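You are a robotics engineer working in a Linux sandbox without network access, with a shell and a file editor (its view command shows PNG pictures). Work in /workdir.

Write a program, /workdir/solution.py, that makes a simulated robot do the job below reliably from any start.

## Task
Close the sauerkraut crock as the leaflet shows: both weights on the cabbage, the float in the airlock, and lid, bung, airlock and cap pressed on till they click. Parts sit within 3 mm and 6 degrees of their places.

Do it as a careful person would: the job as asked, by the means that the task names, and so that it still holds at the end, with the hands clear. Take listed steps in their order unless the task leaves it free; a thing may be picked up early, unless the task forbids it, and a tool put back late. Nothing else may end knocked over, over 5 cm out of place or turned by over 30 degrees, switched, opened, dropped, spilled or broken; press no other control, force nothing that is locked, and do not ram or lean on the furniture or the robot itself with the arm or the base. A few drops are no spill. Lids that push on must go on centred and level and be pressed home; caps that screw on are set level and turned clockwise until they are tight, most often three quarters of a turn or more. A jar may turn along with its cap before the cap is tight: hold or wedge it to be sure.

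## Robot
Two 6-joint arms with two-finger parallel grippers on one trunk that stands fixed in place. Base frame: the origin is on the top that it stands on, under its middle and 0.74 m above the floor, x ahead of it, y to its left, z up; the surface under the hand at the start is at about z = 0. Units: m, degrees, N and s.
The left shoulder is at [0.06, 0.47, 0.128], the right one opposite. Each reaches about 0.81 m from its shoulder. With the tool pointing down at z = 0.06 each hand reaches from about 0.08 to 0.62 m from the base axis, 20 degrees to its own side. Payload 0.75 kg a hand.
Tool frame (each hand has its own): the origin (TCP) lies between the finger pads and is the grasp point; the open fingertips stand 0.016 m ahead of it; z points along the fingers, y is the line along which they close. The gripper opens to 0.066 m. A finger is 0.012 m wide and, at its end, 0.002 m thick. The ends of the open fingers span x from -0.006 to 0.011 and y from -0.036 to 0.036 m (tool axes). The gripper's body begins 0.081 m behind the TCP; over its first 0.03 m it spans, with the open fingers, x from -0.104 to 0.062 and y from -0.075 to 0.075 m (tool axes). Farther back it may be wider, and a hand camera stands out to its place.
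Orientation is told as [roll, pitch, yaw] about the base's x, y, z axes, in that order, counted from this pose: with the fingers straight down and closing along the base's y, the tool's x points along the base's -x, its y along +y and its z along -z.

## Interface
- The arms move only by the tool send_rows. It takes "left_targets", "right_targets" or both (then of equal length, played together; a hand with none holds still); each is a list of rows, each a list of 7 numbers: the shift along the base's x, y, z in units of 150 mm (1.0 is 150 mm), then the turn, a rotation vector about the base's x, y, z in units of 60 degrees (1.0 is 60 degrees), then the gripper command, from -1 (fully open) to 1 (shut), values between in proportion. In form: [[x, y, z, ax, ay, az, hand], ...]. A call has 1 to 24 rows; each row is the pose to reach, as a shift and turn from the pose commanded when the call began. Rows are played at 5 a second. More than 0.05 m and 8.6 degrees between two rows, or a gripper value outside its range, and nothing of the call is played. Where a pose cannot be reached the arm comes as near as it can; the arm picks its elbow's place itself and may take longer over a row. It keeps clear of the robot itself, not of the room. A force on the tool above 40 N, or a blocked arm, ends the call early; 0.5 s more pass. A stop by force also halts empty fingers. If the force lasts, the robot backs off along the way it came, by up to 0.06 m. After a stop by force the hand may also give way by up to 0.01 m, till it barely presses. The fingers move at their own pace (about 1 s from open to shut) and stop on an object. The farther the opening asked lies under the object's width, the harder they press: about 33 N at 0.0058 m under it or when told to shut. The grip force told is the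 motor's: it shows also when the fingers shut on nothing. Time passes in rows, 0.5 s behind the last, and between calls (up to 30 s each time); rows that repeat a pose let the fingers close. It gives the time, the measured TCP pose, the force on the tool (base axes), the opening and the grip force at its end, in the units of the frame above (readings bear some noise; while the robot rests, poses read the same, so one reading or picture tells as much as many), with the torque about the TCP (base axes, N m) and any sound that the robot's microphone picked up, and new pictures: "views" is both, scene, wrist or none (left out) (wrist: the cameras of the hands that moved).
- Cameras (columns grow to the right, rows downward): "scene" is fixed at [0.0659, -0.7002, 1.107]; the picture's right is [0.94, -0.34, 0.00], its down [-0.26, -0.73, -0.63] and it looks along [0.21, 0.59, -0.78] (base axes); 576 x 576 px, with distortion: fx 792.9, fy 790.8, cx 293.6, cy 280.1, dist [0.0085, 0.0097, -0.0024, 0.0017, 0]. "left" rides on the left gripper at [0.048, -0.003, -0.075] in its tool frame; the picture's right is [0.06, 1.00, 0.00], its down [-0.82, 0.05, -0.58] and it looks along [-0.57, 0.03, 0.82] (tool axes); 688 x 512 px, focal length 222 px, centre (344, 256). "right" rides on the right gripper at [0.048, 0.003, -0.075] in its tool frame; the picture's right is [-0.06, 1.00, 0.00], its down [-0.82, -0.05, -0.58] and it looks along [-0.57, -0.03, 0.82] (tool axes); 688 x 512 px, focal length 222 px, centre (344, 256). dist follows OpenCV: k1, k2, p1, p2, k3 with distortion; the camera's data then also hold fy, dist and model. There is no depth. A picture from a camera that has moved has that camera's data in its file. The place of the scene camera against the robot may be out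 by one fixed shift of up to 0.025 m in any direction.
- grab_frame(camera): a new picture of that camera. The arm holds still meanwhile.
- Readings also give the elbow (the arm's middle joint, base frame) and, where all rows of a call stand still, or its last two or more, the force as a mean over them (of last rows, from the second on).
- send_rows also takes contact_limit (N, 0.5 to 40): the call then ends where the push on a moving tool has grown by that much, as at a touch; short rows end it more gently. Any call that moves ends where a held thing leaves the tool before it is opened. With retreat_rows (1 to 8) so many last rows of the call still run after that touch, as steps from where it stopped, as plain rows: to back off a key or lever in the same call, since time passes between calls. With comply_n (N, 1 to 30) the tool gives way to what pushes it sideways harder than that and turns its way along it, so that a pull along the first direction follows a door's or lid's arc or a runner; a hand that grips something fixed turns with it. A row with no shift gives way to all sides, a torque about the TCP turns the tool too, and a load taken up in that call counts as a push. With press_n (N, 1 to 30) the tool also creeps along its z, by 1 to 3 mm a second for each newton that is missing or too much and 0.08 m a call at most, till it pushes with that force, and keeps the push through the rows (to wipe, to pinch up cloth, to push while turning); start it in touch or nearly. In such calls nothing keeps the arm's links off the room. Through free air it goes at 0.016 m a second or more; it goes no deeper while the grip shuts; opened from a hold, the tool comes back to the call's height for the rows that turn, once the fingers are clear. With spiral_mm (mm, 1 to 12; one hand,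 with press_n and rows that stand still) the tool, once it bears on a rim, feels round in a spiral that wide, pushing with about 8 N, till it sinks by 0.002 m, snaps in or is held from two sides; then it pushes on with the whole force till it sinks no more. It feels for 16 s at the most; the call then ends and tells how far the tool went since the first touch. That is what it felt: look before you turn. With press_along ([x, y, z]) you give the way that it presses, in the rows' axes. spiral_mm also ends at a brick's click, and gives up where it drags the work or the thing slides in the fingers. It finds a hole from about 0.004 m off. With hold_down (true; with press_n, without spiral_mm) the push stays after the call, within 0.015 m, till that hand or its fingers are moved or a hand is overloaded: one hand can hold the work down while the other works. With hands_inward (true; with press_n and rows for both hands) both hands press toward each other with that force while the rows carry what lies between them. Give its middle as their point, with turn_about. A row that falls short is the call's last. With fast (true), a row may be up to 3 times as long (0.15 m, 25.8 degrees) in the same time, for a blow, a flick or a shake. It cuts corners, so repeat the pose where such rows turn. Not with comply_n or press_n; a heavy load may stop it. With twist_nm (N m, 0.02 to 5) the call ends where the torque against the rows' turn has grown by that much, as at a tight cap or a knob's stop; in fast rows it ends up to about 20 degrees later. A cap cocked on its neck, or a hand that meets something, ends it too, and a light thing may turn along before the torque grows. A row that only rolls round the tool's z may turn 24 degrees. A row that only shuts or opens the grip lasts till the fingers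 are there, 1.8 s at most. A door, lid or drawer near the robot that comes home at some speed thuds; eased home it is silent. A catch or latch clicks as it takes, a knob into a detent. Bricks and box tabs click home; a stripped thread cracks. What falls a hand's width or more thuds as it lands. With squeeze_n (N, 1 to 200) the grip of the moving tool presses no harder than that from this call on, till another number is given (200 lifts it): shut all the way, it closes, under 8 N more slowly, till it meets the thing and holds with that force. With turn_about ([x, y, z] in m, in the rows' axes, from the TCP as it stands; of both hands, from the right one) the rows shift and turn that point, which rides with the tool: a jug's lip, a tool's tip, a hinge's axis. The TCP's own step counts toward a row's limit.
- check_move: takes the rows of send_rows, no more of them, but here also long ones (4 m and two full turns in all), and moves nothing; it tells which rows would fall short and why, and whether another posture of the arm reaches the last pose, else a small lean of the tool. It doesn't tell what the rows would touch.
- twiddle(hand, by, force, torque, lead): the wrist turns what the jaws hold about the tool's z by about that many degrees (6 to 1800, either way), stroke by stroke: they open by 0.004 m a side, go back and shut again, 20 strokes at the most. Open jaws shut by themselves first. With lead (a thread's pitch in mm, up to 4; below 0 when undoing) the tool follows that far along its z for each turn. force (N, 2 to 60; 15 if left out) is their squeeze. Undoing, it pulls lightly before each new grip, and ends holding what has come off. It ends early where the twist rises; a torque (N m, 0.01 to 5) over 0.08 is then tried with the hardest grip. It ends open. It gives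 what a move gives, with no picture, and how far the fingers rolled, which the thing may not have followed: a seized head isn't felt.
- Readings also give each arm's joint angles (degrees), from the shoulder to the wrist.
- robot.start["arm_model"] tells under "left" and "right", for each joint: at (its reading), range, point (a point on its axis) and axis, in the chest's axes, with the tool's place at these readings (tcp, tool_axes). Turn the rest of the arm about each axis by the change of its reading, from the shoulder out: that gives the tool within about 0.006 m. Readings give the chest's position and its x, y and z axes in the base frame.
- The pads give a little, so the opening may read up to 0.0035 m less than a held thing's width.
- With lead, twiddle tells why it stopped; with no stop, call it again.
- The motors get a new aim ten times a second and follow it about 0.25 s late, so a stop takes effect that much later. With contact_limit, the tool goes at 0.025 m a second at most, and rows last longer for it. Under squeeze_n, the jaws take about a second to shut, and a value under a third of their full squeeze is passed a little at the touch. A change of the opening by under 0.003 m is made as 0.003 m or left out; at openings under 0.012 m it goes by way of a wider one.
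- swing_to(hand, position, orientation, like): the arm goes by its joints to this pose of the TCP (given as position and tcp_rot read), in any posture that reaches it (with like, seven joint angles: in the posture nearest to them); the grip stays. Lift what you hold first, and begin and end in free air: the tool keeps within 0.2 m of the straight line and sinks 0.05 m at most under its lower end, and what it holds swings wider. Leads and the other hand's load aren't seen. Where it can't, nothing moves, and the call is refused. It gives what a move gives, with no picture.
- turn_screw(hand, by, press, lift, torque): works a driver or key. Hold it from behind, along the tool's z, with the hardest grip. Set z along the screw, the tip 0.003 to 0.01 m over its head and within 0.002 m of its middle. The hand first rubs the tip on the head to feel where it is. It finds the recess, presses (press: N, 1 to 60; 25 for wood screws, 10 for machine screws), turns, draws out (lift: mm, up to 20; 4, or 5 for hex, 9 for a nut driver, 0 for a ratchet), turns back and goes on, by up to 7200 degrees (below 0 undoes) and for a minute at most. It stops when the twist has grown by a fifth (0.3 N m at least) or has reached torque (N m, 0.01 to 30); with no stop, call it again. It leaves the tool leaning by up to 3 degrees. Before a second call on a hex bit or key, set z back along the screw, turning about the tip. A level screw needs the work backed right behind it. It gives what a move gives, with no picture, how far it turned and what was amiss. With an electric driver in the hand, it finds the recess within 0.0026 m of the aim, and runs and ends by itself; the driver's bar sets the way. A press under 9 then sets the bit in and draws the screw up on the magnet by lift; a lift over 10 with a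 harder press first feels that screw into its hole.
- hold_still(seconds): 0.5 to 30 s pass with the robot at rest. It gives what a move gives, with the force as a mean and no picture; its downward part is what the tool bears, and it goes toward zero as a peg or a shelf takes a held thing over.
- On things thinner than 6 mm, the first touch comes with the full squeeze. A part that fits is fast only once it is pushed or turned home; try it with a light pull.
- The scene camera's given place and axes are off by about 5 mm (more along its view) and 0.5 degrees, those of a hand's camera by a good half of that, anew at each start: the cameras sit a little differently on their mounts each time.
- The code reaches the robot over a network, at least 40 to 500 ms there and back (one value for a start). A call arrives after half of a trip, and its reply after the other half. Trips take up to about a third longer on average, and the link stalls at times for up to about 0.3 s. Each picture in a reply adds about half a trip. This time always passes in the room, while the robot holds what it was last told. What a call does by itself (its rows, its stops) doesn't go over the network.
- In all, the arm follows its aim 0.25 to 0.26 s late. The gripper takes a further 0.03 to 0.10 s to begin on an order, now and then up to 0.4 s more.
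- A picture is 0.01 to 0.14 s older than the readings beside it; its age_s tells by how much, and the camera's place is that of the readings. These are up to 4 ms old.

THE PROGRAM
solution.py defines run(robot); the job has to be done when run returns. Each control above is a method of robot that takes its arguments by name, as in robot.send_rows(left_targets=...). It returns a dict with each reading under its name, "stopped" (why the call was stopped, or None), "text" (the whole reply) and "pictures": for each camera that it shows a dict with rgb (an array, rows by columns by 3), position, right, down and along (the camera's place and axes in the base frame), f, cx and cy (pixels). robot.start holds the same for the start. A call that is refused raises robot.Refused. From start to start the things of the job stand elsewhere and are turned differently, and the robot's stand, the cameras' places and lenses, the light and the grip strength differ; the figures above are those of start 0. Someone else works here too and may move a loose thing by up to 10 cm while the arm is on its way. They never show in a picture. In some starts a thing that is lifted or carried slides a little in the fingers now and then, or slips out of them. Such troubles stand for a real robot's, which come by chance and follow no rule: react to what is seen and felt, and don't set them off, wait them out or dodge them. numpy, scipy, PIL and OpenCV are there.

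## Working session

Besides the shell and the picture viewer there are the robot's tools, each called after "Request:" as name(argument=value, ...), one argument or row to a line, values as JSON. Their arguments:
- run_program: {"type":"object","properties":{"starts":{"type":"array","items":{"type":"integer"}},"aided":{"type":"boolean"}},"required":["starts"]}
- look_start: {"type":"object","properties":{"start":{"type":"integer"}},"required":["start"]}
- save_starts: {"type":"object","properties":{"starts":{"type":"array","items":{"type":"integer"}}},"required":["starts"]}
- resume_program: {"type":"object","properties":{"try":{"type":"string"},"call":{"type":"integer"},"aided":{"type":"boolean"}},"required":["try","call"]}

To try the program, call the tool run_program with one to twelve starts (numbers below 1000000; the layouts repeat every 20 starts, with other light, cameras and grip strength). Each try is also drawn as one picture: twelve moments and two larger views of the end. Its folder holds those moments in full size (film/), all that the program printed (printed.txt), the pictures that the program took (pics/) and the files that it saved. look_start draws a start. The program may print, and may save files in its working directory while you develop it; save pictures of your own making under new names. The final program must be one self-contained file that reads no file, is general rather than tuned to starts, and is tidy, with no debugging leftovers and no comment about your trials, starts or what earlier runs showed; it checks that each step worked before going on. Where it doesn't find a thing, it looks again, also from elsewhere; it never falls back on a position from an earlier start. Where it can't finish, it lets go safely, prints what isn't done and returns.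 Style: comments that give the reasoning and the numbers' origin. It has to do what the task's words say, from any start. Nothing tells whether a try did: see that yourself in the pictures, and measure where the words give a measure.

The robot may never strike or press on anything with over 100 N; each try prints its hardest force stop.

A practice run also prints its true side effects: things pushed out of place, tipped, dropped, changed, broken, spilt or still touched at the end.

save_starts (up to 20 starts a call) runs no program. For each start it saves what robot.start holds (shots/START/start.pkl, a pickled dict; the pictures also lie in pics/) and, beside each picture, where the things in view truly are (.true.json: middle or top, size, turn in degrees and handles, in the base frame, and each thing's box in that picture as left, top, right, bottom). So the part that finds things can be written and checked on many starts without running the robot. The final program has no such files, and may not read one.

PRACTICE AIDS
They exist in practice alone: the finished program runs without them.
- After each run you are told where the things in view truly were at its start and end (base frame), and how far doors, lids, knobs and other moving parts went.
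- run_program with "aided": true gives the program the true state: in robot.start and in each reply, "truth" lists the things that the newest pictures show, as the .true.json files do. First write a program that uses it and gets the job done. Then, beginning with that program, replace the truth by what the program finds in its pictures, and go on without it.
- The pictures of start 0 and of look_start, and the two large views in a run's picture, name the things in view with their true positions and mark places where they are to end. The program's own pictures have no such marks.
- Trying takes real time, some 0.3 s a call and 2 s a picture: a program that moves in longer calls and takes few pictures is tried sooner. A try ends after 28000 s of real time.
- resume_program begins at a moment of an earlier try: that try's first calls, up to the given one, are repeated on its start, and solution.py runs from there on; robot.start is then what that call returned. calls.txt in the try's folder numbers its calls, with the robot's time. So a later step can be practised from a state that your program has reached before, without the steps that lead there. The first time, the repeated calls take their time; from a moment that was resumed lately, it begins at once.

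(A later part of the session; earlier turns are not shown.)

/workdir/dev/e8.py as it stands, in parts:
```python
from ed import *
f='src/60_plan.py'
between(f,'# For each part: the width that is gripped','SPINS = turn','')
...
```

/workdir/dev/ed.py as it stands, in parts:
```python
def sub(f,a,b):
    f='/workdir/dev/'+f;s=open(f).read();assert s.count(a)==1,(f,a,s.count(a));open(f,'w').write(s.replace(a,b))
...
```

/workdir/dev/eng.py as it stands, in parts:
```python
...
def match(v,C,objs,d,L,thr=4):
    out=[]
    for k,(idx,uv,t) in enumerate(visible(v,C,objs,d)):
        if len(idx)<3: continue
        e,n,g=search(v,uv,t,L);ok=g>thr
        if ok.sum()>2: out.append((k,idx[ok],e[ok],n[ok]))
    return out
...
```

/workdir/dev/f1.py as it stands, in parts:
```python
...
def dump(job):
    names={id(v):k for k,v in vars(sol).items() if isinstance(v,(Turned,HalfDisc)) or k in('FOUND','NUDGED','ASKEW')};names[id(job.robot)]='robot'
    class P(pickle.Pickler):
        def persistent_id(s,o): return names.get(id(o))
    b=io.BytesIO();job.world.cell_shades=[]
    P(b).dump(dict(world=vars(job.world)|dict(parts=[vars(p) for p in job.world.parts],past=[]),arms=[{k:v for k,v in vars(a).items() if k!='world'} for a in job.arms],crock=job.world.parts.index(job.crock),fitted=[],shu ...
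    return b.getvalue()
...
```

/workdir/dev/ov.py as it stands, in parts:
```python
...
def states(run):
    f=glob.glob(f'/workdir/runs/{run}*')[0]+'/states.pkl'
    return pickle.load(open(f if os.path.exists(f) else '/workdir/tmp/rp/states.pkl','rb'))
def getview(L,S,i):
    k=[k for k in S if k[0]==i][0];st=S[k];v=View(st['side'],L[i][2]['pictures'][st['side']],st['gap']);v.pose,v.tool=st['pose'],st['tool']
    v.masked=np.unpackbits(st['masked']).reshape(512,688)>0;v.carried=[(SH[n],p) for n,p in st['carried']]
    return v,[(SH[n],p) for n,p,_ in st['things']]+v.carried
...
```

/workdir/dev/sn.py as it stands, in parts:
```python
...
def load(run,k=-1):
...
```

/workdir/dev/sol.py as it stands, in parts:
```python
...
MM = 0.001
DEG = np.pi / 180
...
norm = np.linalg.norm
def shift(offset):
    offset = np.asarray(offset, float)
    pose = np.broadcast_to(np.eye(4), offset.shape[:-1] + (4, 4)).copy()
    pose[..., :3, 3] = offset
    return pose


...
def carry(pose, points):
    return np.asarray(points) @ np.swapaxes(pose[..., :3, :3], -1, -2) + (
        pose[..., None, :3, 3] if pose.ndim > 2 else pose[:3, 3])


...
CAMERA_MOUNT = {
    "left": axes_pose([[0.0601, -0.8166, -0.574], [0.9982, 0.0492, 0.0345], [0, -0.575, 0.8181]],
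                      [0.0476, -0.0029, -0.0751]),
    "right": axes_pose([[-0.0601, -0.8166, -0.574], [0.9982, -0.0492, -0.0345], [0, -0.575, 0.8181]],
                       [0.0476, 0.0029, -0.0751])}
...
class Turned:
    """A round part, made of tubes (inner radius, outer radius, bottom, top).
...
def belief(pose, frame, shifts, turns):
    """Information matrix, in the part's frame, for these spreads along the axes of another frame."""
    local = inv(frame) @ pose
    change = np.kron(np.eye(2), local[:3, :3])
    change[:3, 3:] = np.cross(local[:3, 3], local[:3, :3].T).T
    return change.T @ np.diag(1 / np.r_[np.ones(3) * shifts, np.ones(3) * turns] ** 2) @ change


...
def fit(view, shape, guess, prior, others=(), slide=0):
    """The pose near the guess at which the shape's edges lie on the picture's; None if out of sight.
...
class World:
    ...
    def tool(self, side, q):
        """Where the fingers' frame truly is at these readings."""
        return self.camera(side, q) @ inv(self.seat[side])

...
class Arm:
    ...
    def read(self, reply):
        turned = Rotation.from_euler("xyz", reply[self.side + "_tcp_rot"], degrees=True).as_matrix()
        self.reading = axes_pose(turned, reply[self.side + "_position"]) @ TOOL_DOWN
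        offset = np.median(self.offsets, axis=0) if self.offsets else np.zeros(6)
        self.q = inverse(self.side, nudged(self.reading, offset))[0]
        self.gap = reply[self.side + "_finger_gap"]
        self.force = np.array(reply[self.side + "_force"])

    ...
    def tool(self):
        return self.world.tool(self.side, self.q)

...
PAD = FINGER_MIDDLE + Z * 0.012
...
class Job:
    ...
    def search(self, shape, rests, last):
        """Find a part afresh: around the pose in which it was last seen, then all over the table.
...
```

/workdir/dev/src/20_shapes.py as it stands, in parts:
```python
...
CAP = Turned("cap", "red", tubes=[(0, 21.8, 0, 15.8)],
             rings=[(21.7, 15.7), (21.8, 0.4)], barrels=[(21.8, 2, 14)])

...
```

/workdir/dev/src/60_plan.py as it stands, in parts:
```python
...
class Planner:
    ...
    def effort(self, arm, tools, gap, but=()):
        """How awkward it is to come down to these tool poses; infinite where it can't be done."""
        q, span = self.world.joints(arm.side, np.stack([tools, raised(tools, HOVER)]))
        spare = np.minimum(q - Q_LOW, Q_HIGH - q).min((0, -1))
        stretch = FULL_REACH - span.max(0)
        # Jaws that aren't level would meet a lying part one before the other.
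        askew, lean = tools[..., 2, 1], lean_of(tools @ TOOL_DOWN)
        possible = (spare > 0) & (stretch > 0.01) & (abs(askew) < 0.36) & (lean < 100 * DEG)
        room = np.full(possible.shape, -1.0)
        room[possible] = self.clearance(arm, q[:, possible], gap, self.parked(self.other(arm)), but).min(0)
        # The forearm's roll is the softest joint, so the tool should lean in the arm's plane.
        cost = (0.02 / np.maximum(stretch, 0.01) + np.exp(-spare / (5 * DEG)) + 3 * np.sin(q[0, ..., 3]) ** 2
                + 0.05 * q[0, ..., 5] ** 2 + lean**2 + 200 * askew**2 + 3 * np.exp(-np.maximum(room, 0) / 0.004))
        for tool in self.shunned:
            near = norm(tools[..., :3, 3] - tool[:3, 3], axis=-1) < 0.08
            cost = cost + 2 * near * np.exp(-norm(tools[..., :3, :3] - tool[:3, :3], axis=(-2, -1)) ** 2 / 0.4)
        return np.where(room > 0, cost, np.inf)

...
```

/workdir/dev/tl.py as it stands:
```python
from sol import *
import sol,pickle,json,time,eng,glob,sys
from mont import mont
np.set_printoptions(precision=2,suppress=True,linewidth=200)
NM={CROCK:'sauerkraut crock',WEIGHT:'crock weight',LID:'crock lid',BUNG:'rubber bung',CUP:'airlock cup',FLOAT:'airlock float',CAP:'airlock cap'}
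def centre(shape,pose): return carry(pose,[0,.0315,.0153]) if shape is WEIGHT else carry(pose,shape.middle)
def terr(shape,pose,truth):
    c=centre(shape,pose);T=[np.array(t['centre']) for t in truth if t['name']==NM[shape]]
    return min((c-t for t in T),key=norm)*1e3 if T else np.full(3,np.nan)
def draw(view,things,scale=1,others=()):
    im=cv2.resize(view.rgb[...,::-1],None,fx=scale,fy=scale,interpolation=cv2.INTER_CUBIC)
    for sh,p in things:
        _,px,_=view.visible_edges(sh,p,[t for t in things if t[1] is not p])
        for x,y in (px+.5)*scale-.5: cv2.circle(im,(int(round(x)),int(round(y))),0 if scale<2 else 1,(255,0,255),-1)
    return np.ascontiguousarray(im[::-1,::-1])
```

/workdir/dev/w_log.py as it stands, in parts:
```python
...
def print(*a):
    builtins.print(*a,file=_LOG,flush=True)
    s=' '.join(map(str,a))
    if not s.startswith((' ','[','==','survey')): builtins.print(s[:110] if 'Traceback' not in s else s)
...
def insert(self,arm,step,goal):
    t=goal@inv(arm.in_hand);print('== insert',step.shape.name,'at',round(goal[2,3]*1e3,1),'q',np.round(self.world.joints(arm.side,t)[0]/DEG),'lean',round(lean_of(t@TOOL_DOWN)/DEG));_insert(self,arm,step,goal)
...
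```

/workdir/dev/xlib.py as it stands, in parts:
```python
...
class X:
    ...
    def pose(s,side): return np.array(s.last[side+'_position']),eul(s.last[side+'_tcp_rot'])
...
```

```bash
cd /workdir/dev; cp -r src src_v7; cat f2.py; echo ------; cat u1.py; echo ------; cat u6.py; echo ------; cat u7.py; echo -----; cat v7.py; echo -----; cat v6.py; echo ----; cat w_log.py; cat sn.py
```

```text
from sn import *
def costs(job,step):
    goals,plan=job.goals_for(step),job.plan_for(step)
    relay=job.planner.relay(plan.part,goals) if plan.cost>AWKWARD else plan
    return plan,relay
def advance(job,step,plan):
    w=job.world;part=plan.part
    if step.push: job.fasten(part,step);w.parts.remove(part)
    else: part.restart(job.on_axis(step.seat)@turn(2,yaw_of(plan.goal)),NUDGED);job.fitted.append(part)
rng=np.random.default_rng(int(sys.argv[1]));N=int(sys.argv[2])
for k in range(int(sys.argv[1])%2,20,2):
    job=load(f'S{k:02d}');w=job.world;w.walls=pickle.load(open('/workdir/tmp/walls.pkl','rb'))[k];w.solve=lambda:None;s=f'{k}:';bad=[]
    for step in STEPS:
        plan,relay=costs(job,step);s+=f' {step.shape.name} {plan.cost:.1f}'+(f'/{relay.cost:.1f}' if relay is not plan else '')
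        part=plan.part;p0=part.pose;n=0
        while n<N:
            a=rng.uniform(0,7);d=rng.uniform(.05,.1);pose=shift(part.middle*[1,1,0]+d*np.array([np.cos(a),np.sin(a),0]))@turn(2,rng.uniform(-.5,.5))@shift(-part.middle*[1,1,0])@p0
            pts=carry(pose,np.vstack(part.shape.pieces));pts[:,2]=np.maximum(pts[:,2],.02)
            if job.planner.room_for(pts,[part]).min()<.015 or pts[:,1].max()>w.walls[1]-.015 or pts[:,1].min()<w.walls[0]+.015 or pts[:,0].min()<.03: continue
            n+=1;part.pose=pose;others=[p for p in job.loose(WEIGHT) if p is not part]
            pl=min(job.planner.plans(part,HOLDS[part.shape],job.goals_for(step)[::3]),key=lambda p:p.cost);c=pl.cost
            if not np.isfinite(c): c=job.planner.relay(part,job.goals_for(step)[::3]).cost
            if not np.isfinite(c): bad.append((step.shape.name,*np.round(part.middle[:2]*1e3).astype(int).tolist(),round(yaw_of(pose)/DEG)))
            part.pose=p0
        advance(job,step,plan)
    print(s,'\n     bad',bad,flush=True)
------
from sn import *
W=pickle.load(open('/workdir/tmp/walls.pkl','rb'))
for k in (4,13,0):
    job=load(f'S{k:02d}');w=job.world;w.walls=W[k];w.solve=lambda:None
    for step in STEPS:
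        part=job.loose(step.shape)[0]
        if step.shape in (BUNG,FLOAT,CAP,CUP):
            p0=part.pose
            for rest in RESTS[step.shape][1:]:
                part.pose=shift(part.middle*[1,1,0])@turn(2,1.)@rest;s=f'{k} {step.shape.name} {"lying" if lies(rest) else "upturned"}:';t=time.time()
                for _ in range(3):
                    plan=job.plan_for(step);relay=job.planner.relay(part,job.goals_for(step)) if plan.cost>AWKWARD else plan
                    s+=f' {plan.cost:.1f}'
                    if relay.cost<plan.cost: s+=f'/{relay.cost:.1f} tilt {lean_of(relay.goal)/DEG:.0f} ->';part.pose=relay.goal
                    else: break
                print(s,round(time.time()-t),'s');part.pose=p0
        if step.push: job.fasten(part,step);w.parts.remove(part)
        else: part.restart(job.on_axis(step.seat)@turn(2,np.pi*len(job.fitted)),NUDGED);job.fitted.append(part)
------
from sn import *
import ov,os,re
C=[]
for r in sorted(glob.glob('/workdir/runs/02[4-7]*')):
    if not os.path.exists(r+'/states.pkl'): continue
    t=open(r+'/detail.txt').read().split('\n');run=r.split('/')[-1]
    calls=[int(re.match(r'\[(\d+)\]',a).group(1)) for a in t if re.search(r'\| crock.*held float',a)]
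    if not calls: continue
    L=pickle.load(open(r+'/log.pkl','rb'));S=ov.states(run)
    for i in calls[-2:]:
        for p in L[i][2]['pictures'].values(): p['rgb']=cv2.imdecode(p['rgb'],1)[...,::-1].copy()
        T={t['name']:np.array(t['centre']) for t in L[i][2]['truth']}
        if not {'airlock float','airlock cup'}<=set(T): continue
        v,th=ov.getview(L,S,i);st=[S[k] for k in S if k[0]==i][0]
        cr=[p for n,p,_ in st['things'] if n.startswith('crock')][0];fl=st['carried'][0][1]
        C.append((run,i,v,cr,fl,T))
pickle.dump(C,open('/workdir/tmp/fl.pkl','wb'));print(len(C))
------
from sn import *
C=pickle.load(open('/workdir/tmp/fl.pkl','rb'))
F_=Turned("float","amber",tubes=[(0,11.3,0,35.8)],rings=[(10.6,35.8),(11.2,.3)],barrels=[(11.3,2,34)]);A=[];B=[]
sh=CROCK
for st in STEPS[2:5]: sh=sh.topped(st.shape,st.seat)
for run,i,v,cr,fl,T in C:
    ac=v.tool[:3,1]*[1,1,0];ac/=norm(ac);al=np.cross(ac,Z);F=np.array([al,ac,Z])
    if al@(v.tool[:3,3]-v.pose[:3,3])<0: F[0]*=-1
    f=fit(v,F_,fl,belief(fl,v.tool@shift(PAD),2*MM,.3*DEG),[],3)
    e=carry(f.pose,F_.middle)-carry(cr,Z*.192)-(T['airlock float']-T['airlock cup'])
    cup=raised(cr,.153)
    g=fit(v,CUP,cup,belief(cup,cup,(3*MM,3*MM,.3*MM),.2*DEG),[(FLOAT,fl)],3)
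    e2=carry(f.pose,F_.middle)-carry(g.pose if g else cup,Z*.039)-(T['airlock float']-T['airlock cup'])
    A.append(np.r_[F@e*1e3,e[:2]*1e3,F@e2*1e3,v.side=='left',np.arctan2(ac[1],ac[0])/DEG,(T['airlock cup']-T['sauerkraut crock'])[:2]*1e3 if 'sauerkraut crock' in T else (0,0),g.support if g else 0])
A=np.array(A);np.set_printoptions(precision=2,suppress=True,linewidth=200)
print(A.mean(0));print(A.std(0));print(A[A[:,8]==0].mean(0))
print(A[0::2].mean(0));print(A[1::2].mean(0));print(A[1::2].std(0))
for lo in range(-180,180,45):
    m=(A[:,9]>lo)&(A[:,9]<=lo+45)
    if m.any(): print(lo,m.sum(),A[m].mean(0))
-----
from sn import *
import ov,os,re
np.set_printoptions(precision=2,suppress=True,linewidth=200)
D={}
for r in sorted(glob.glob('/workdir/runs/02[5-9]*')+glob.glob('/workdir/runs/03*')):
    if not os.path.exists(r+'/states.pkl'): continue
    t=open(r+'/detail.txt').read().split('\n');run=r.split('/')[-1];S=ov.states(run);seen=set()
    for k,l in enumerate(t):
        m=re.match(r'\[(\d+)\].*crock err\[(.*?)\].*sup (\S+) \| held (\w+) err\[(.*?)\]',l)
        if not m or t[k-1].startswith('=='): continue
        i=int(m.group(1));st=[S[q] for q in S if q[0]==i][0];nm=m.group(4)
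        if nm in seen and nm!='weight':
            print('probe',run,nm,l[l.index('held'):][:60]);continue
        seen.add(nm)
        e=np.array(m.group(5).split(),float)-np.array(m.group(2).split(),float)
        ac=st['tool'][:3,1]*[1,1,0];ac/=norm(ac);al=np.cross(ac,Z);F=np.array([al,ac,Z])
        if al@(st['carried'][0][1][:3,3]-st['pose'][:3,3])<0: F[0]*=-1
        D.setdefault(nm,[]).append(np.r_[F@e,np.arccos(-st['pose'][2,2])/DEG])
for k,v in D.items():
    v=np.array(v);print(k,len(v),v.mean(0),v.std(0),abs(v).max(0))
v=np.array(D['cap']);print(v[np.argsort(v[:,3])].round(1).tolist())
-----
from sn import *
import ov,os,re
A=[]
for r in sorted(glob.glob('/workdir/runs/02[5-9]*')+glob.glob('/workdir/runs/03*')):
    if not os.path.exists(r+'/states.pkl'): continue
    t=open(r+'/detail.txt').read().split('\n');run=r.split('/')[-1];S=ov.states(run)
    for k,l in enumerate(t):
        m=re.match(r'\[(\d+)\].*crock err\[(.*?)\].*sup (\S+) \| held (\w+) err\[(.*?)\]',l)
        if not m: continue
        i=int(m.group(1));st=[S[q] for q in S if q[0]==i]
        if not st: continue
        st=st[0];f=[x[2] for x in st['things'] if x[0].startswith('crock')][0]
        e=np.array(m.group(5).split(),float)-np.array(m.group(2).split(),float)
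        A.append((m.group(4),t[k-1].startswith('=='),np.arccos(-st['pose'][2,2])/DEG,f[1] if f else 0,f[0] if f else 0,norm(e[:2])))
for nm in ('airlock','cap','bung','float','weight'):
    for lo in range(0,130,10):
        for first in (True,False):
            a=np.array([x[2:] for x in A if x[0]==nm and x[1]==first and lo<=x[2]<lo+10])
            if len(a) and (lo>=70 or nm=='airlock'): print(nm,lo,'hover' if first else 'near ',len(a),'seen',a[:,1].min().round(),a[:,1].mean().round(),'sup',a[:,2].min().round(2),'err',a[:,3].mean().round(1),a[:,3].max().round(1))
----

import pickle, time, traceback, builtins, sys
_LOG=open('detail.txt','w')
def print(*a):
    builtins.print(*a,file=_LOG,flush=True)
    s=' '.join(map(str,a))
    if not s.startswith((' ','[','==','survey')): builtins.print(s[:110] if 'Traceback' not in s else s)
np.set_printoptions(precision=1,suppress=True,linewidth=200)
NM={CROCK:'sauerkraut crock',WEIGHT:'crock weight',LID:'crock lid',BUNG:'rubber bung',CUP:'airlock cup',FLOAT:'airlock float',CAP:'airlock cap'}
def centre(shape,pose): return carry(pose,[0,.0315,.0153]) if shape is WEIGHT else carry(pose,shape.middle)
class Rec:
    def __init__(s,robot):
        s.r=robot;s.start=robot.start;s.Refused=robot.Refused;s.log=[];s.truth=[];s.last=robot.start;s.rec('start',{},robot.start)
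    def rec(s,name,kw,rep):
        d={k:v for k,v in rep.items() if k!='pictures'}
        d['pictures']={c:dict(p) for c,p in rep.get('pictures',{}).items()}
        for c,p in d['pictures'].items(): p['rgb']=cv2.imencode('.png',np.ascontiguousarray(p['rgb'][...,::-1]),[cv2.IMWRITE_PNG_COMPRESSION,1])[1]
        s.log.append((name,kw,d))
        if 'time_s' in rep: s.last=rep
        if rep.get('truth') and d['pictures']:
            names={t['name'] for t in rep['truth']};s.truth=rep['truth']+[t for t in s.truth if t['name'] not in names]
        ex=[l for l in rep['text'].split('\n') if name!='grab_frame' and name!='start' and not l.startswith(('left_','right_','time_s','chest','left joints','right joints','truth','stops so far','head pan','stopped in'))]
        if ex or rep.get('stopped'): print(f'  [{len(s.log)-1}] {name}:',rep.get('stopped'),ex)
    def __getattr__(s,name):
        def f(**kw):
            rep=getattr(s.r,name)(**kw);s.rec(name,kw,rep);return rep
        return f
    def err(s,shape,pose):
        if shape.name=='crock': shape=CROCK
        c=centre(shape,pose);T=[t for t in s.truth if t['name']==NM[shape]]
        if not T: return ''
        t=min(T,key=lambda t:norm(c-t['centre']));return f"err{(c-t['centre'])*1e3} tilt {lean_of(pose)/DEG:.1f}/{t['tilt']}"
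    def save(s): pickle.dump(s.log,open('log.pkl','wb'))
def fmt(tw): return f'{tw[:3]*1e3}mm {tw[3:]/DEG}deg'
_look=Job.look
def look(self,arm,*wanted):
    before=arm.in_hand;R=self.robot
    try: return _look(self,arm,*wanted)
    finally:
        s=f'[{len(R.log)-1}] t{R.last["time_s"]:.0f} look {arm.side[0]} gap {arm.gap*1e3:.1f}'
        for p in wanted: s+=f' | {p.shape.name} {R.err(p.shape,p.pose)} sup {LAST.get(p) and round(LAST[p].support,2)}'
        if arm.load: s+=f' | held {arm.load.shape.name} {R.err(arm.load.shape,arm.tool@arm.in_hand)} sup {self._sup:.2f} slid {fmt(to_twist(inv(before)@arm.in_hand))}'
        print(s)
Job.look=look
LAST={}
_take=Job.take
def take(self,plan):
    print('== take',plan.part.shape.name,plan.arm.side,'ENDS'*(plan.hold is BY_ENDS),round(plan.cost,1),'lean',round(lean_of(plan.part.pose@plan.grasp@TOOL_DOWN)/DEG),'at',np.round(plan.part.middle*1e3),'to',np.round(plan.goal[:3,3]*1e3));_take(self,plan)
Job.take=take
_sits=Job.sits
def sits(self,part,step,w):
    r=_sits(self,part,step,w)
    if part.pose[2,3]>.05: print('   sits',part.shape.name,r,fmt(between(self.on_axis(step.seat),part.pose)))
    return r
Job.sits=sits
_refit=Job.refit_load
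def refit(self,arm,view):
    self._sup=0;r=_refit(self,arm,view);self._sup=r.support;return r
Job.refit_load=refit
_glide=Arm.glide
def glide(self,tool,*a,**k):
    _glide(self,tool,*a,**k)
    if norm(between(tool,self.tool)[:3])>.008: print(f'   glide miss {fmt(between(tool,self.tool))} F{self.force}')
Arm.glide=glide
_lower=Arm.lower
def lower(self,tool,spot,*a,**k):
    n=len(self.robot.log);tr=[];_s=self.send
    def send(*aa,**kk):
        r=_s(*aa,**kk);tr.append(between(tool@shift(spot),self.tool@shift(spot))[:3]*1e3);return r
    self.send=send;m0=between(tool@shift(spot),self.tool@shift(spot))
    try: r=_lower(self,tool,spot,*a,**k)
    finally: del self.send
    print(f'   lower {r*1e3:.1f} from {m0[:3]*1e3} via',*tr,f'ang {between(tool,self.tool)[3:]/DEG} F{self.force}');return r
Arm.lower=lower
_press=Arm.press
def press(self,spot,*a,**k):
    t0=self.tool@shift(spot);_s=self.send
    def send(*aa,**kk):
        r=_s(*aa,**kk);print(f'     press {fmt(between(t0,self.tool@shift(spot)))} F{self.force} gap {self.gap*1e3:.1f}');return r
    self.send=send
    try: return _press(self,spot,*a,**k)
    finally: del self.send
Arm.press=press
def report(job):
    for p in job.world.parts: print('  ',p.shape.name,np.round(p.middle*1e3),len(p.sightings),job.robot.err(p.shape,p.pose))
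    e=job.world.errors;sd=np.sqrt(np.diag(job.world.covariance))
    for s in SIDES:
        i=UNKNOWNS[s];print('  ',s,'dq',np.round(e[i][:6]/DEG,2).tolist(),'sd',np.round(sd[i][:6]/DEG,2).tolist(),'mount',fmt(e[i][6:12]),'base',e[i][12:]*1e3,round(job.world.seat_support[s],2))
STATES={}
_update=World.update
def update(self,view,parts):
    r=_update(self,view,parts);LAST.update(r)
    if hasattr(view,'call'): STATES[view.call]=dict(side=view.side,pose=view.pose,tool=view.tool,gap=view.gap,masked=np.packbits(view.masked),things=[(p.shape.name+(str(round(p.shape.height*1e3)) if p.shape.name=='crock' else ''),p.pose,r.get(p) and (r[p].support,r[p].seen)) for p in self.parts],carried=[(s.name,p) for s,p in view.carried])
    return r
World.update=update
_view_of=Job.view_of
def view_of(self,arm,picture):
    v=_view_of(self,arm,picture);v.call=(len(self.robot.log)-1,arm.side);return v
Job.view_of=view_of
_save=Rec.save
def save(s): _save(s);pickle.dump(STATES,open('states.pkl','wb'))
Rec.save=save

_survey=Job.survey
def survey(self):
    t=time.process_time();_survey(self);print('survey cpu',round(time.process_time()-t),self.robot.last['time_s']);report(self)
Job.survey=survey
_relocate=Job.relocate
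def relocate(self,part,pose):
    print('   relocate',part.shape.name,fmt(between(part.pose,pose)));_relocate(self,part,pose)
Job.relocate=relocate
_search=Job.search
def search(self,*a,**k):
    n=len(self.robot.log);p=_search(self,*a,**k);print(f'   found [{n}..{len(self.robot.log)-1}]',p.shape.name,'level' if p.level else 'askew',np.round(p.middle*1e3),self.robot.err(p.shape,p.pose));return p
Job.search=search
_push=Job.push_home
def push_home(self,part,step):
    print('== push',part.shape.name);builtins.print('push',part.shape.name);_push(self,part,step)
Job.push_home=push_home
_aside=Job.set_aside
def set_aside(self,arm,places):
    print('== aside',arm.load.shape.name);builtins.print('aside',arm.load.shape.name);_aside(self,arm,places)
Job.set_aside=set_aside
_insert=Job.insert
def insert(self,arm,step,goal):
    t=goal@inv(arm.in_hand);print('== insert',step.shape.name,'at',round(goal[2,3]*1e3,1),'q',np.round(self.world.joints(arm.side,t)[0]/DEG),'lean',round(lean_of(t@TOOL_DOWN)/DEG));_insert(self,arm,step,goal)
Job.insert=insert
SNAPS=open('snaps.pkl','wb')
def snapshot(job):
    import io
    names={id(v):k for k,v in globals().items() if isinstance(v,(Turned,HalfDisc)) or k in('FOUND','NUDGED','ASKEW')};names[id(job.robot)]='robot'
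    class P(pickle.Pickler):
        def persistent_id(s,o): return names.get(id(o))
    b=io.BytesIO()
    P(b).dump(dict(world=vars(job.world)|dict(parts=[vars(p) for p in job.world.parts],past=[],cell_shades=[],room=job.world.room.astype(np.float32)),arms=[{k:(vars(v) if k=='load' and v else v) for k,v in vars(a).items() if k not in('world',)} for a in job.arms],
        crock=job.world.parts.index(job.crock) if job.crock in job.world.parts else None,fitted=[job.world.parts.index(p) if p in job.world.parts else None for p in job.fitted],shunned=job.planner.shunned))
    return b.getvalue()
_attempt=Job.attempt
def attempt(self,step,tries):
    sh=self.crock.shape;self.crock.shape=CROCK
    try: pickle.dump((len(self.robot.log)-1,snapshot(self)),SNAPS);SNAPS.flush()
    except Exception as e: print('   snapshot',repr(e))
    self.crock.shape=sh;return _attempt(self,step,tries)
Job.attempt=attempt
_run=run
def run(robot):
    R=Rec(robot)
    try:
        _run(R);print('END MB',__import__('resource').getrusage(0).ru_maxrss//1024,'cpu',round(time.process_time()),'t',R.last['time_s'],'calls',len(R.log))
    except Exception: print(traceback.format_exc())
    finally: R.save()
from tl import *
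import io
class Stub:
    class Refused(Exception): pass
def snaps(run):
    f=open(glob.glob(f'/workdir/runs/{run}*')[0]+'/snaps.pkl','rb');out=[]
    while f.peek(1):
        x=pickle.load(f);out+=x if isinstance(x,list) else [x]
    return out
def load(run,k=-1):
    call,b=snaps(run)[k]
    class U(pickle.Unpickler):
        def persistent_load(s,n): return None if n=='robot' else getattr(sol,n)
    d=U(io.BytesIO(b)).load();job=Job.__new__(Job);w=job.world=World();vars(w).update(d['world'])
    def part(v): p=Part.__new__(Part);vars(p).update(v);return p
    w.parts=[part(v) for v in w.parts];job.arms=[]
    for a in d['arms']:
        arm=Arm.__new__(Arm);vars(arm).update(a);arm.world=w;arm.load=arm.load and part(arm.load);job.arms.append(arm)
    job.planner=Planner(w,job.arms);job.planner.shunned=d['shunned'];job.crock=w.parts[d['crock']]
    job.fitted=[w.parts[i] if i is not None else Part(CAP,np.eye(4),FOUND) for i in d['fitted']]
    for st in STEPS[:len(job.fitted)]:
        if st.push: job.crock.shape=job.crock.shape.topped(st.shape,st.seat)
    job.call=call;return job
def roommap(job):
    w=job.world;im=np.zeros(w.bare.shape+(3,),np.uint8);im[w.bare]=(200,200,200);H=(w.room<0).sum(2);im[H>0]=np.stack([0*H,np.clip(H*12,0,255),0*H+255],-1)[H>0]
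    im=cv2.resize(im,None,fx=5,fy=5,interpolation=cv2.INTER_NEAREST)
    for p in w.parts:
        i,j=((p.middle-TABLE[0,0])[:2]/CELL*5+2.5).astype(int);cv2.circle(im,(j,i),int(p.shape.radius/CELL*5),(255,0,0),1)
    return np.ascontiguousarray(im[::-1,::-1])
```

```bash
cd /workdir/dev; (timeout 500 python f2.py 0 4 > /workdir/tmp/f2a0.txt 2>&1 &) ; timeout 500 python f2.py 1 4 > /workdir/tmp/f2a1.txt 2>&1; sleep 5; cat /workdir/tmp/f2a0.txt /workdir/tmp/f2a1.txt
```

```text
0: weight 0.9 weight 1.0 lid 2.1 bung 1.5 airlock 3.8 float 1.9 cap 5.5 
     bad []
2: weight 0.8 weight 1.5 lid 0.6 bung 1.8 airlock 3.7 float 1.7 cap 4.5 
     bad [('airlock', 638, -42, -88)]
4: weight 1.0 weight 1.4 lid 1.0 bung 2.1 airlock 3.1 float 1.9 cap 5.6 
     bad []
6: weight 2.2 weight 3.1 lid 0.7 bung 3.2 airlock 3.3 float 3.4 cap 3.4 
     bad []
8: weight 0.7 weight 1.1 lid 4.1 bung 1.7 airlock inf/7.8 float 1.4 cap inf/8.5 
     bad [('airlock', 685, -6, 26), ('airlock', 718, -75, 46)]
10: weight 0.7 weight 1.1 lid 1.2 bung 2.2 airlock 3.0 float 2.0 cap 5.3 
     bad []
12: weight 1.2 weight 1.7 lid 0.6 bung 1.7 airlock 3.0 float 2.3 cap 2.7 
     bad []
14: weight 1.0 weight 1.9 lid 0.3 bung 2.0 airlock 3.7 float 2.7 cap 3.1 
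     bad []
16: weight 2.1 weight 2.5 lid 0.4 bung 2.9 airlock 13.6/3.3 float 2.6 cap 6.5 
     bad []
18: weight 0.8 weight 1.1 lid 1.7 bung 2.1 airlock 10.3/6.4 float 2.0 cap 8.1 
     bad [('airlock', 639, 38, -109), ('airlock', 666, 36, -128)]
1: weight 1.3 weight 1.8 lid 0.5 bung 2.1 airlock 12.6/3.5 float 2.1 cap 4.0 
     bad [('cap', 638, 110, 17)]
3: weight 0.7 weight 0.8 lid 1.3 bung 1.7 airlock inf/7.7 float 1.5 cap 4.5 
     bad [('airlock', 695, 89, -27), ('airlock', 660, -19, -23)]
5: weight 0.8 weight 1.3 lid 0.6 bung 2.1 airlock 3.5 float 2.2 cap 4.3 
     bad []
7: weight 0.9 weight 1.4 lid 0.5 bung 2.3 airlock 3.3 float 2.3 cap 3.4 
     bad []
9: weight 0.9 weight 0.9 lid 1.7 bung 2.3 airlock inf/10.5 float 2.1 cap 5.8 
     bad []
11: weight 1.3 weight 1.3 lid 0.6 bung 2.6 airlock 28.7/12.0 float 2.6 cap 3.7 
     bad []
13: weight 1.4 weight 1.9 lid 0.3 bung 2.4 airlock 3.9 float 2.6 cap 3.8 
     bad [('airlock', 70, -23, -103), ('airlock', 104, -47, -85)]
15: weight 1.0 weight 1.5 lid 1.5 bung 1.8 airlock 12.6/5.7 float 1.9 cap 3.6 
     bad []
17: weight 2.8 weight 3.7 lid 2.2 bung 3.7 airlock 3.5 float 3.5 cap 6.9 
     bad []
19: weight 2.7 weight 3.3 lid 0.5 bung 3.9 airlock 11.9/6.9 float 4.9 cap 2.9 
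     bad []
```

```bash
cd /workdir/dev; cat > /workdir/tmp/e.py <<'EOF'
from ed import *
sub('src/60_plan.py','''        possible = (spare > 0) & (stretch > 0.01) & (abs(askew) < 0.36) & (lean < 100 * DEG)
''','''        # A camera that looks level hardly sees the crock below the load, nor how far off the load is.
        downwards = -(tools @ CAMERA_MOUNT[arm.side])[..., 2, 2]
        possible = (spare > 0) & (stretch > 0.01) & (abs(askew) < 0.36) & (lean < 100 * DEG) & (downwards > -0.1)
''')
sub('src/60_plan.py','''                + 0.05 * q[0, ..., 5] ** 2 + lean**2 + 200 * askew**2 + 3 * np.exp(-np.maximum(room, 0) / 0.004))
''','''                + 0.05 * q[0, ..., 5] ** 2 + lean**2 + 200 * askew**2 + 3 * np.exp(-np.maximum(room, 0) / 0.004)
                + 5 * np.maximum(0.3 - downwards, 0))
''')
EOF
PYTHONPATH=. python /workdir/tmp/e.py; ./build.sh; (timeout 500 python f2.py 0 4 > /workdir/tmp/f2b0.txt 2>&1 &) ; timeout 500 python f2.py 1 4 > /workdir/tmp/f2b1.txt 2>&1; sleep 5; cat /workdir/tmp/f2b0.txt /workdir/tmp/f2b1.txt
```

```text
0: weight 0.9 weight 1.0 lid 2.1 bung 1.5 airlock 3.8 float 1.9 cap 5.5 
     bad []
2: weight 0.8 weight 1.5 lid 0.6 bung 1.8 airlock 4.1 float 1.7 cap 4.5 
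     bad [('airlock', 638, -42, -88)]
4: weight 1.0 weight 1.4 lid 1.0 bung 2.1 airlock 3.4 float 1.9 cap 5.6 
     bad []
6: weight 2.2 weight 3.1 lid 0.7 bung 3.2 airlock 3.7 float 3.4 cap 3.4 
     bad []
8: weight 0.7 weight 1.1 lid 4.5 bung 1.7 airlock inf/8.7 float 1.4 cap inf/8.5 
     bad [('airlock', 685, -6, 26), ('airlock', 718, -75, 46)]
10: weight 0.7 weight 1.1 lid 1.2 bung 2.2 airlock 3.2 float 2.0 cap 5.3 
     bad []
12: weight 1.2 weight 1.7 lid 0.6 bung 1.7 airlock 3.0 float 2.3 cap 2.7 
     bad []
14: weight 1.0 weight 1.9 lid 0.3 bung 2.0 airlock 3.7 float 2.7 cap 3.1 
     bad []
16: weight 2.1 weight 2.5 lid 0.4 bung 2.9 airlock 13.6/4.0 float 2.6 cap 6.5 
     bad []
18: weight 0.8 weight 1.1 lid 1.7 bung 2.1 airlock 11.3/8.0 float 2.0 cap 10.6/7.7 
     bad [('airlock', 639, 38, -109), ('airlock', 666, 36, -128)]
1: weight 1.3 weight 1.8 lid 0.5 bung 2.1 airlock 12.6/4.1 float 2.1 cap 4.0 
     bad [('cap', 638, 110, 17)]
3: weight 0.7 weight 0.8 lid 1.3 bung 1.7 airlock inf/7.7 float 1.5 cap 4.5 
     bad [('airlock', 695, 89, -27), ('airlock', 660, -19, -23)]
5: weight 0.8 weight 1.3 lid 0.6 bung 2.1 airlock 3.5 float 2.2 cap 4.3 
     bad []
7: weight 0.9 weight 1.4 lid 0.5 bung 2.3 airlock 3.3 float 2.3 cap 3.4 
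     bad []
9: weight 0.9 weight 0.9 lid 1.7 bung 2.3 airlock inf/11.2 float 2.1 cap 5.8 
     bad []
11: weight 1.3 weight 1.3 lid 0.6 bung 2.6 airlock 29.7/14.6 float 2.6 cap 3.7 
     bad []
13: weight 1.4 weight 1.9 lid 0.3 bung 2.4 airlock 3.9 float 2.6 cap 3.8 
     bad [('airlock', 70, -23, -103), ('airlock', 104, -47, -85)]
15: weight 1.0 weight 1.5 lid 1.5 bung 1.8 airlock 13.5/5.7 float 1.9 cap 3.6 
     bad []
17: weight 2.8 weight 3.7 lid 2.2 bung 3.7 airlock 3.5 float 4.6 cap 6.9 
     bad []
19: weight 2.7 weight 3.3 lid 0.5 bung 3.9 airlock 11.9/6.9 float 5.6 cap 2.9 
     bad []
```

```bash
cd /workdir/dev; cat > u11.py <<'EOF'
from sn import *
import ov,os,re
C=[]
for r in sorted(glob.glob('/workdir/runs/02[5-9]*')):
    if not os.path.exists(r+'/states.pkl'): continue
    t=open(r+'/detail.txt').read().split('\n');run=r.split('/')[-1]
    calls=[int(re.match(r'\[(\d+)\]',a).group(1)) for a in t if re.search(r'\| crock.*held cap',a)]
    if not calls: continue
    L=pickle.load(open(r+'/log.pkl','rb'));S=ov.states(run)
    for i in calls[1:2]:
        for p in L[i][2]['pictures'].values(): p['rgb']=cv2.imdecode(p['rgb'],1)[...,::-1].copy()
        T={t['name']:np.array(t['centre']) for t in L[i][2]['truth']}
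        if not {'airlock cap','airlock cup'}<=set(T): continue
        v,th=ov.getview(L,S,i);st=[S[k] for k in S if k[0]==i][0]
        cr=[p for n,p,_ in st['things'] if n.startswith('crock')][0];fl=st['carried'][0][1]
        C.append((run,i,v,cr,fl,T))
pickle.dump(C,open('/workdir/tmp/cp.pkl','wb'));print(len(C))
EOF
cat > u12.py <<'EOF'
from sn import *
C=pickle.load(open('/workdir/tmp/cp.pkl','rb'))
np.set_printoptions(precision=2,suppress=True,linewidth=200)
for r1,h1,r2,h2 in [(21.7,15.7,21.8,.4),(21.45,15.7,21.55,.4),(21.5,15.6,21.5,.3),(21.3,15.7,21.5,.4),(21.4,15.9,21.6,.4),(21.5,15.3,21.6,.4)]:
  F_=Turned("cap","red",tubes=[(0,21.8,0,15.8)],rings=[(r1,h1),(r2,h2)],barrels=[(r2,2,14)]);A=[]
  for run,i,v,cr,fl,T in C:
    ac=v.tool[:3,1]*[1,1,0];ac/=norm(ac);al=np.cross(ac,Z);F=np.array([al,ac,Z])
    if al@(fl[:3,3]-v.pose[:3,3])<0: F[0]*=-1
    f=fit(v,F_,fl,belief(fl,v.tool@shift(PAD),2*MM,.3*DEG),[],3)
    e=carry(f.pose,F_.middle)-carry(cr,Z*.192)-(T['airlock cap']-T['airlock cup'])
    A.append(np.r_[F@e*1e3,f.support,np.arccos(-v.pose[2,2])/DEG,norm(fl[:3,3]-v.pose[:3,3])*1e3])
  A=np.array(A);print(r1,h1,r2,h2,A.mean(0),A.std(0))
  for lo,hi in ((0,30),(30,60),(60,100)):
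    m=(A[:,4]>lo)&(A[:,4]<=hi)
    if m.any(): print('    ',lo,m.sum(),A[m].mean(0),A[m].std(0))
EOF
python u11.py; python u12.py
```

```text
49
21.7 15.7 21.8 0.4 [  0.83  -0.06  -1.5    0.9   56.36 103.53] [ 0.82  0.55  0.5   0.07 16.91  4.05]
     0 5 [  0.11  -0.49  -1.27   0.98  18.66 106.06] [0.5  0.62 0.62 0.02 5.2  3.06]
     30 24 [  0.66  -0.02  -1.63   0.91  52.02 103.75] [0.51 0.51 0.48 0.06 5.59 4.24]
     60 20 [  1.22   0.    -1.39   0.87  71.   102.65] [0.98 0.54 0.43 0.06 8.01 3.73]
21.45 15.7 21.55 0.4 [  0.11  -0.03  -0.91   0.87  56.36 103.53] [ 0.88  0.57  0.53  0.08 16.91  4.05]
     0 5 [ -0.09  -0.5   -0.3    0.99  18.66 106.06] [0.44 0.66 0.6  0.01 5.2  3.06]
     30 24 [ -0.08   0.01  -0.95   0.88  52.02 103.75] [0.56 0.52 0.49 0.07 5.59 4.24]
     60 20 [  0.4    0.02  -1.01   0.83  71.   102.65] [1.15 0.55 0.46 0.06 8.01 3.73]
21.5 15.6 21.5 0.3 [  0.13  -0.03  -0.85   0.88  56.36 103.53] [ 0.83  0.57  0.5   0.08 16.91  4.05]
     0 5 [ -0.06  -0.5   -0.37   0.99  18.66 106.06] [0.43 0.66 0.58 0.01 5.2  3.06]
     30 24 [ -0.06   0.01  -0.88   0.89  52.02 103.75] [0.55 0.52 0.48 0.07 5.59 4.24]
     60 20 [  0.41   0.03  -0.93   0.84  71.   102.65] [1.08 0.55 0.44 0.06 8.01 3.73]
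21.3 15.7 21.5 0.4 [ -0.14  -0.02  -0.66   0.84  56.36 103.53] [ 0.94  0.58  0.61  0.08 16.91  4.05]
     0 5 [ -0.2   -0.5    0.29   0.99  18.66 106.06] [0.43 0.68 0.62 0.01 5.2  3.06]
     30 24 [ -0.39   0.03  -0.66   0.85  52.02 103.75] [0.58 0.52 0.5  0.06 5.59 4.24]
     60 20 [  0.18   0.04  -0.9    0.8   71.   102.65] [1.24 0.57 0.49 0.05 8.01 3.73]
21.4 15.9 21.6 0.4 [  0.15  -0.04  -1.09   0.83  56.36 103.53] [ 1.04  0.58  0.58  0.08 16.91  4.05]
     0 5 [ -0.11  -0.5   -0.32   0.99  18.66 106.06] [0.45 0.67 0.63 0.02 5.2  3.06]
     30 24 [ -0.11   0.01  -1.13   0.84  52.02 103.75] [0.58 0.52 0.5  0.06 5.59 4.24]
     60 20 [  0.52   0.02  -1.24   0.78  71.   102.65] [1.4  0.58 0.5  0.07 8.01 3.73]
21.5 15.3 21.6 0.4 [  0.09  -0.03  -0.56   0.93  56.36 103.53] [ 0.62  0.56  0.49  0.05 16.91  4.05]
     0 5 [ -0.06  -0.5   -0.08   0.98  18.66 106.06] [0.44 0.65 0.61 0.02 5.2  3.06]
     30 24 [  0.02   0.01  -0.64   0.93  52.02 103.75] [0.53 0.52 0.46 0.04 5.59 4.24]
     60 20 [  0.21   0.04  -0.58   0.91  71.   102.65] [0.74 0.52 0.4  0.05 8.01 3.73]
```

```bash
cd /workdir/dev; sed -i 's/^for r1,h1,r2,h2 in .*/for r1,h1,r2,h2 in [(21.5,15.1,21.5,.4),(21.5,15.3,21.5,.4),(21.6,15.1,21.6,.4),(21.5,14.9,21.5,.4),(21.55,15.3,21.55,.6),(21.4,15.1,21.5,.4)]:/' u12.py; python u12.py; python - <<'EOF'
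import json,glob
f=sorted(glob.glob('/workdir/shots/0/pics/*.true.json'))[0]
d=json.load(open(f))
for t in (d if isinstance(d,list) else d.get('things',d)):
    if 'cap' in str(t): print(t)
EOF
```

```text
21.5 15.1 21.5 0.4 [ -0.29  -0.02  -0.11   0.93  56.36 103.53] [ 0.6   0.56  0.49  0.05 16.91  4.05]
     0 5 [ -0.07  -0.51   0.13   0.99  18.66 106.06] [0.43 0.66 0.57 0.02 5.2  3.06]
     30 24 [ -0.24   0.02  -0.24   0.94  52.02 103.75] [0.55 0.52 0.46 0.04 5.59 4.24]
     60 20 [ -0.42   0.05  -0.01   0.9   71.   102.65] [0.66 0.52 0.45 0.05 8.01 3.73]
21.5 15.3 21.5 0.4 [ -0.09  -0.02  -0.45   0.93  56.36 103.53] [ 0.6   0.56  0.47  0.05 16.91  4.05]
     0 5 [ -0.07  -0.5   -0.07   0.99  18.66 106.06] [0.43 0.66 0.58 0.02 5.2  3.06]
     30 24 [ -0.15   0.02  -0.5    0.93  52.02 103.75] [0.54 0.52 0.46 0.04 5.59 4.24]
     60 20 [ -0.02   0.05  -0.49   0.9   71.   102.65] [0.7  0.52 0.4  0.05 8.01 3.73]
21.6 15.1 21.6 0.4 [ -0.01  -0.03  -0.36   0.93  56.36 103.53] [ 0.56  0.56  0.47  0.05 16.91  4.05]
     0 5 [  0.    -0.5   -0.25   0.98  18.66 106.06] [0.45 0.64 0.59 0.02 5.2  3.06]
     30 24 [  0.04   0.01  -0.5    0.94  52.02 103.75] [0.53 0.52 0.46 0.04 5.59 4.24]
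     60 20 [ -0.07   0.03  -0.22   0.9   71.   102.65] [0.61 0.52 0.4  0.04 8.01 3.73]
21.5 14.9 21.5 0.4 [ -0.56  -0.     0.41   0.93  56.36 103.53] [ 0.59  0.57  0.51  0.05 16.91  4.05]
     0 5 [ -0.08  -0.51   0.34   0.99  18.66 106.06] [0.43 0.67 0.57 0.02 5.2  3.06]
     30 24 [ -0.59   0.05   0.59   0.95  52.02 103.75] [0.59 0.53 0.49 0.04 5.59 4.24]
     60 20 [ -0.65   0.05   0.21   0.89  71.   102.65] [0.55 0.52 0.43 0.04 8.01 3.73]
21.55 15.3 21.55 0.6 [ -0.1   -0.02  -0.51   0.93  56.36 103.53] [ 0.56  0.56  0.45  0.05 16.91  4.05]
     0 5 [ -0.03  -0.5   -0.26   0.98  18.66 106.06] [0.44 0.66 0.58 0.03 5.2  3.06]
     30 24 [ -0.11   0.02  -0.57   0.94  52.02 103.75] [0.54 0.52 0.45 0.04 5.59 4.24]
     60 20 [ -0.11   0.05  -0.5    0.91  71.   102.65] [0.61 0.52 0.4  0.05 8.01 3.73]
21.4 15.1 21.5 0.4 [ -0.37  -0.02   0.01   0.93  56.36 103.53] [ 0.61  0.56  0.51  0.05 16.91  4.05]
     0 5 [ -0.14  -0.51   0.51   0.99  18.66 106.06] [0.42 0.67 0.6  0.02 5.2  3.06]
     30 24 [ -0.33   0.03  -0.12   0.94  52.02 103.75] [0.55 0.52 0.47 0.04 5.59 4.24]
     60 20 [ -0.47   0.05   0.04   0.9   71.   102.65] [0.7  0.52 0.45 0.05 8.01 3.73]
{'name': 'airlock cap', 'centre': [0.568, -0.052, 0.008], 'size': [0.044, 0.044, 0.016], 'yaw': -35.0, 'tilt': 0, 'foot_top_z': [0.0, 0.016]}
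```

```bash
cd /workdir/dev; cat > /workdir/tmp/e.py <<'EOF'
from ed import *
sub('src/20_shapes.py','rings=[(21.7, 15.7), (21.8, 0.4)], barrels=[(21.8, 2, 14)])','rings=[(21.6, 15.1), (21.6, 0.4)], barrels=[(21.6, 2, 14)])')
EOF
PYTHONPATH=. python /workdir/tmp/e.py; ./build.sh w_log.py; python -c "import sys; sys.path.insert(0,'/workdir'); import os; os.chdir('/workdir/tmp'); import solution"; df -h /workdir | tail -1; du -sh /workdir/runs
```

```text
/dev/vda        252G   16G   66G  20% /
13G	/workdir/runs
```

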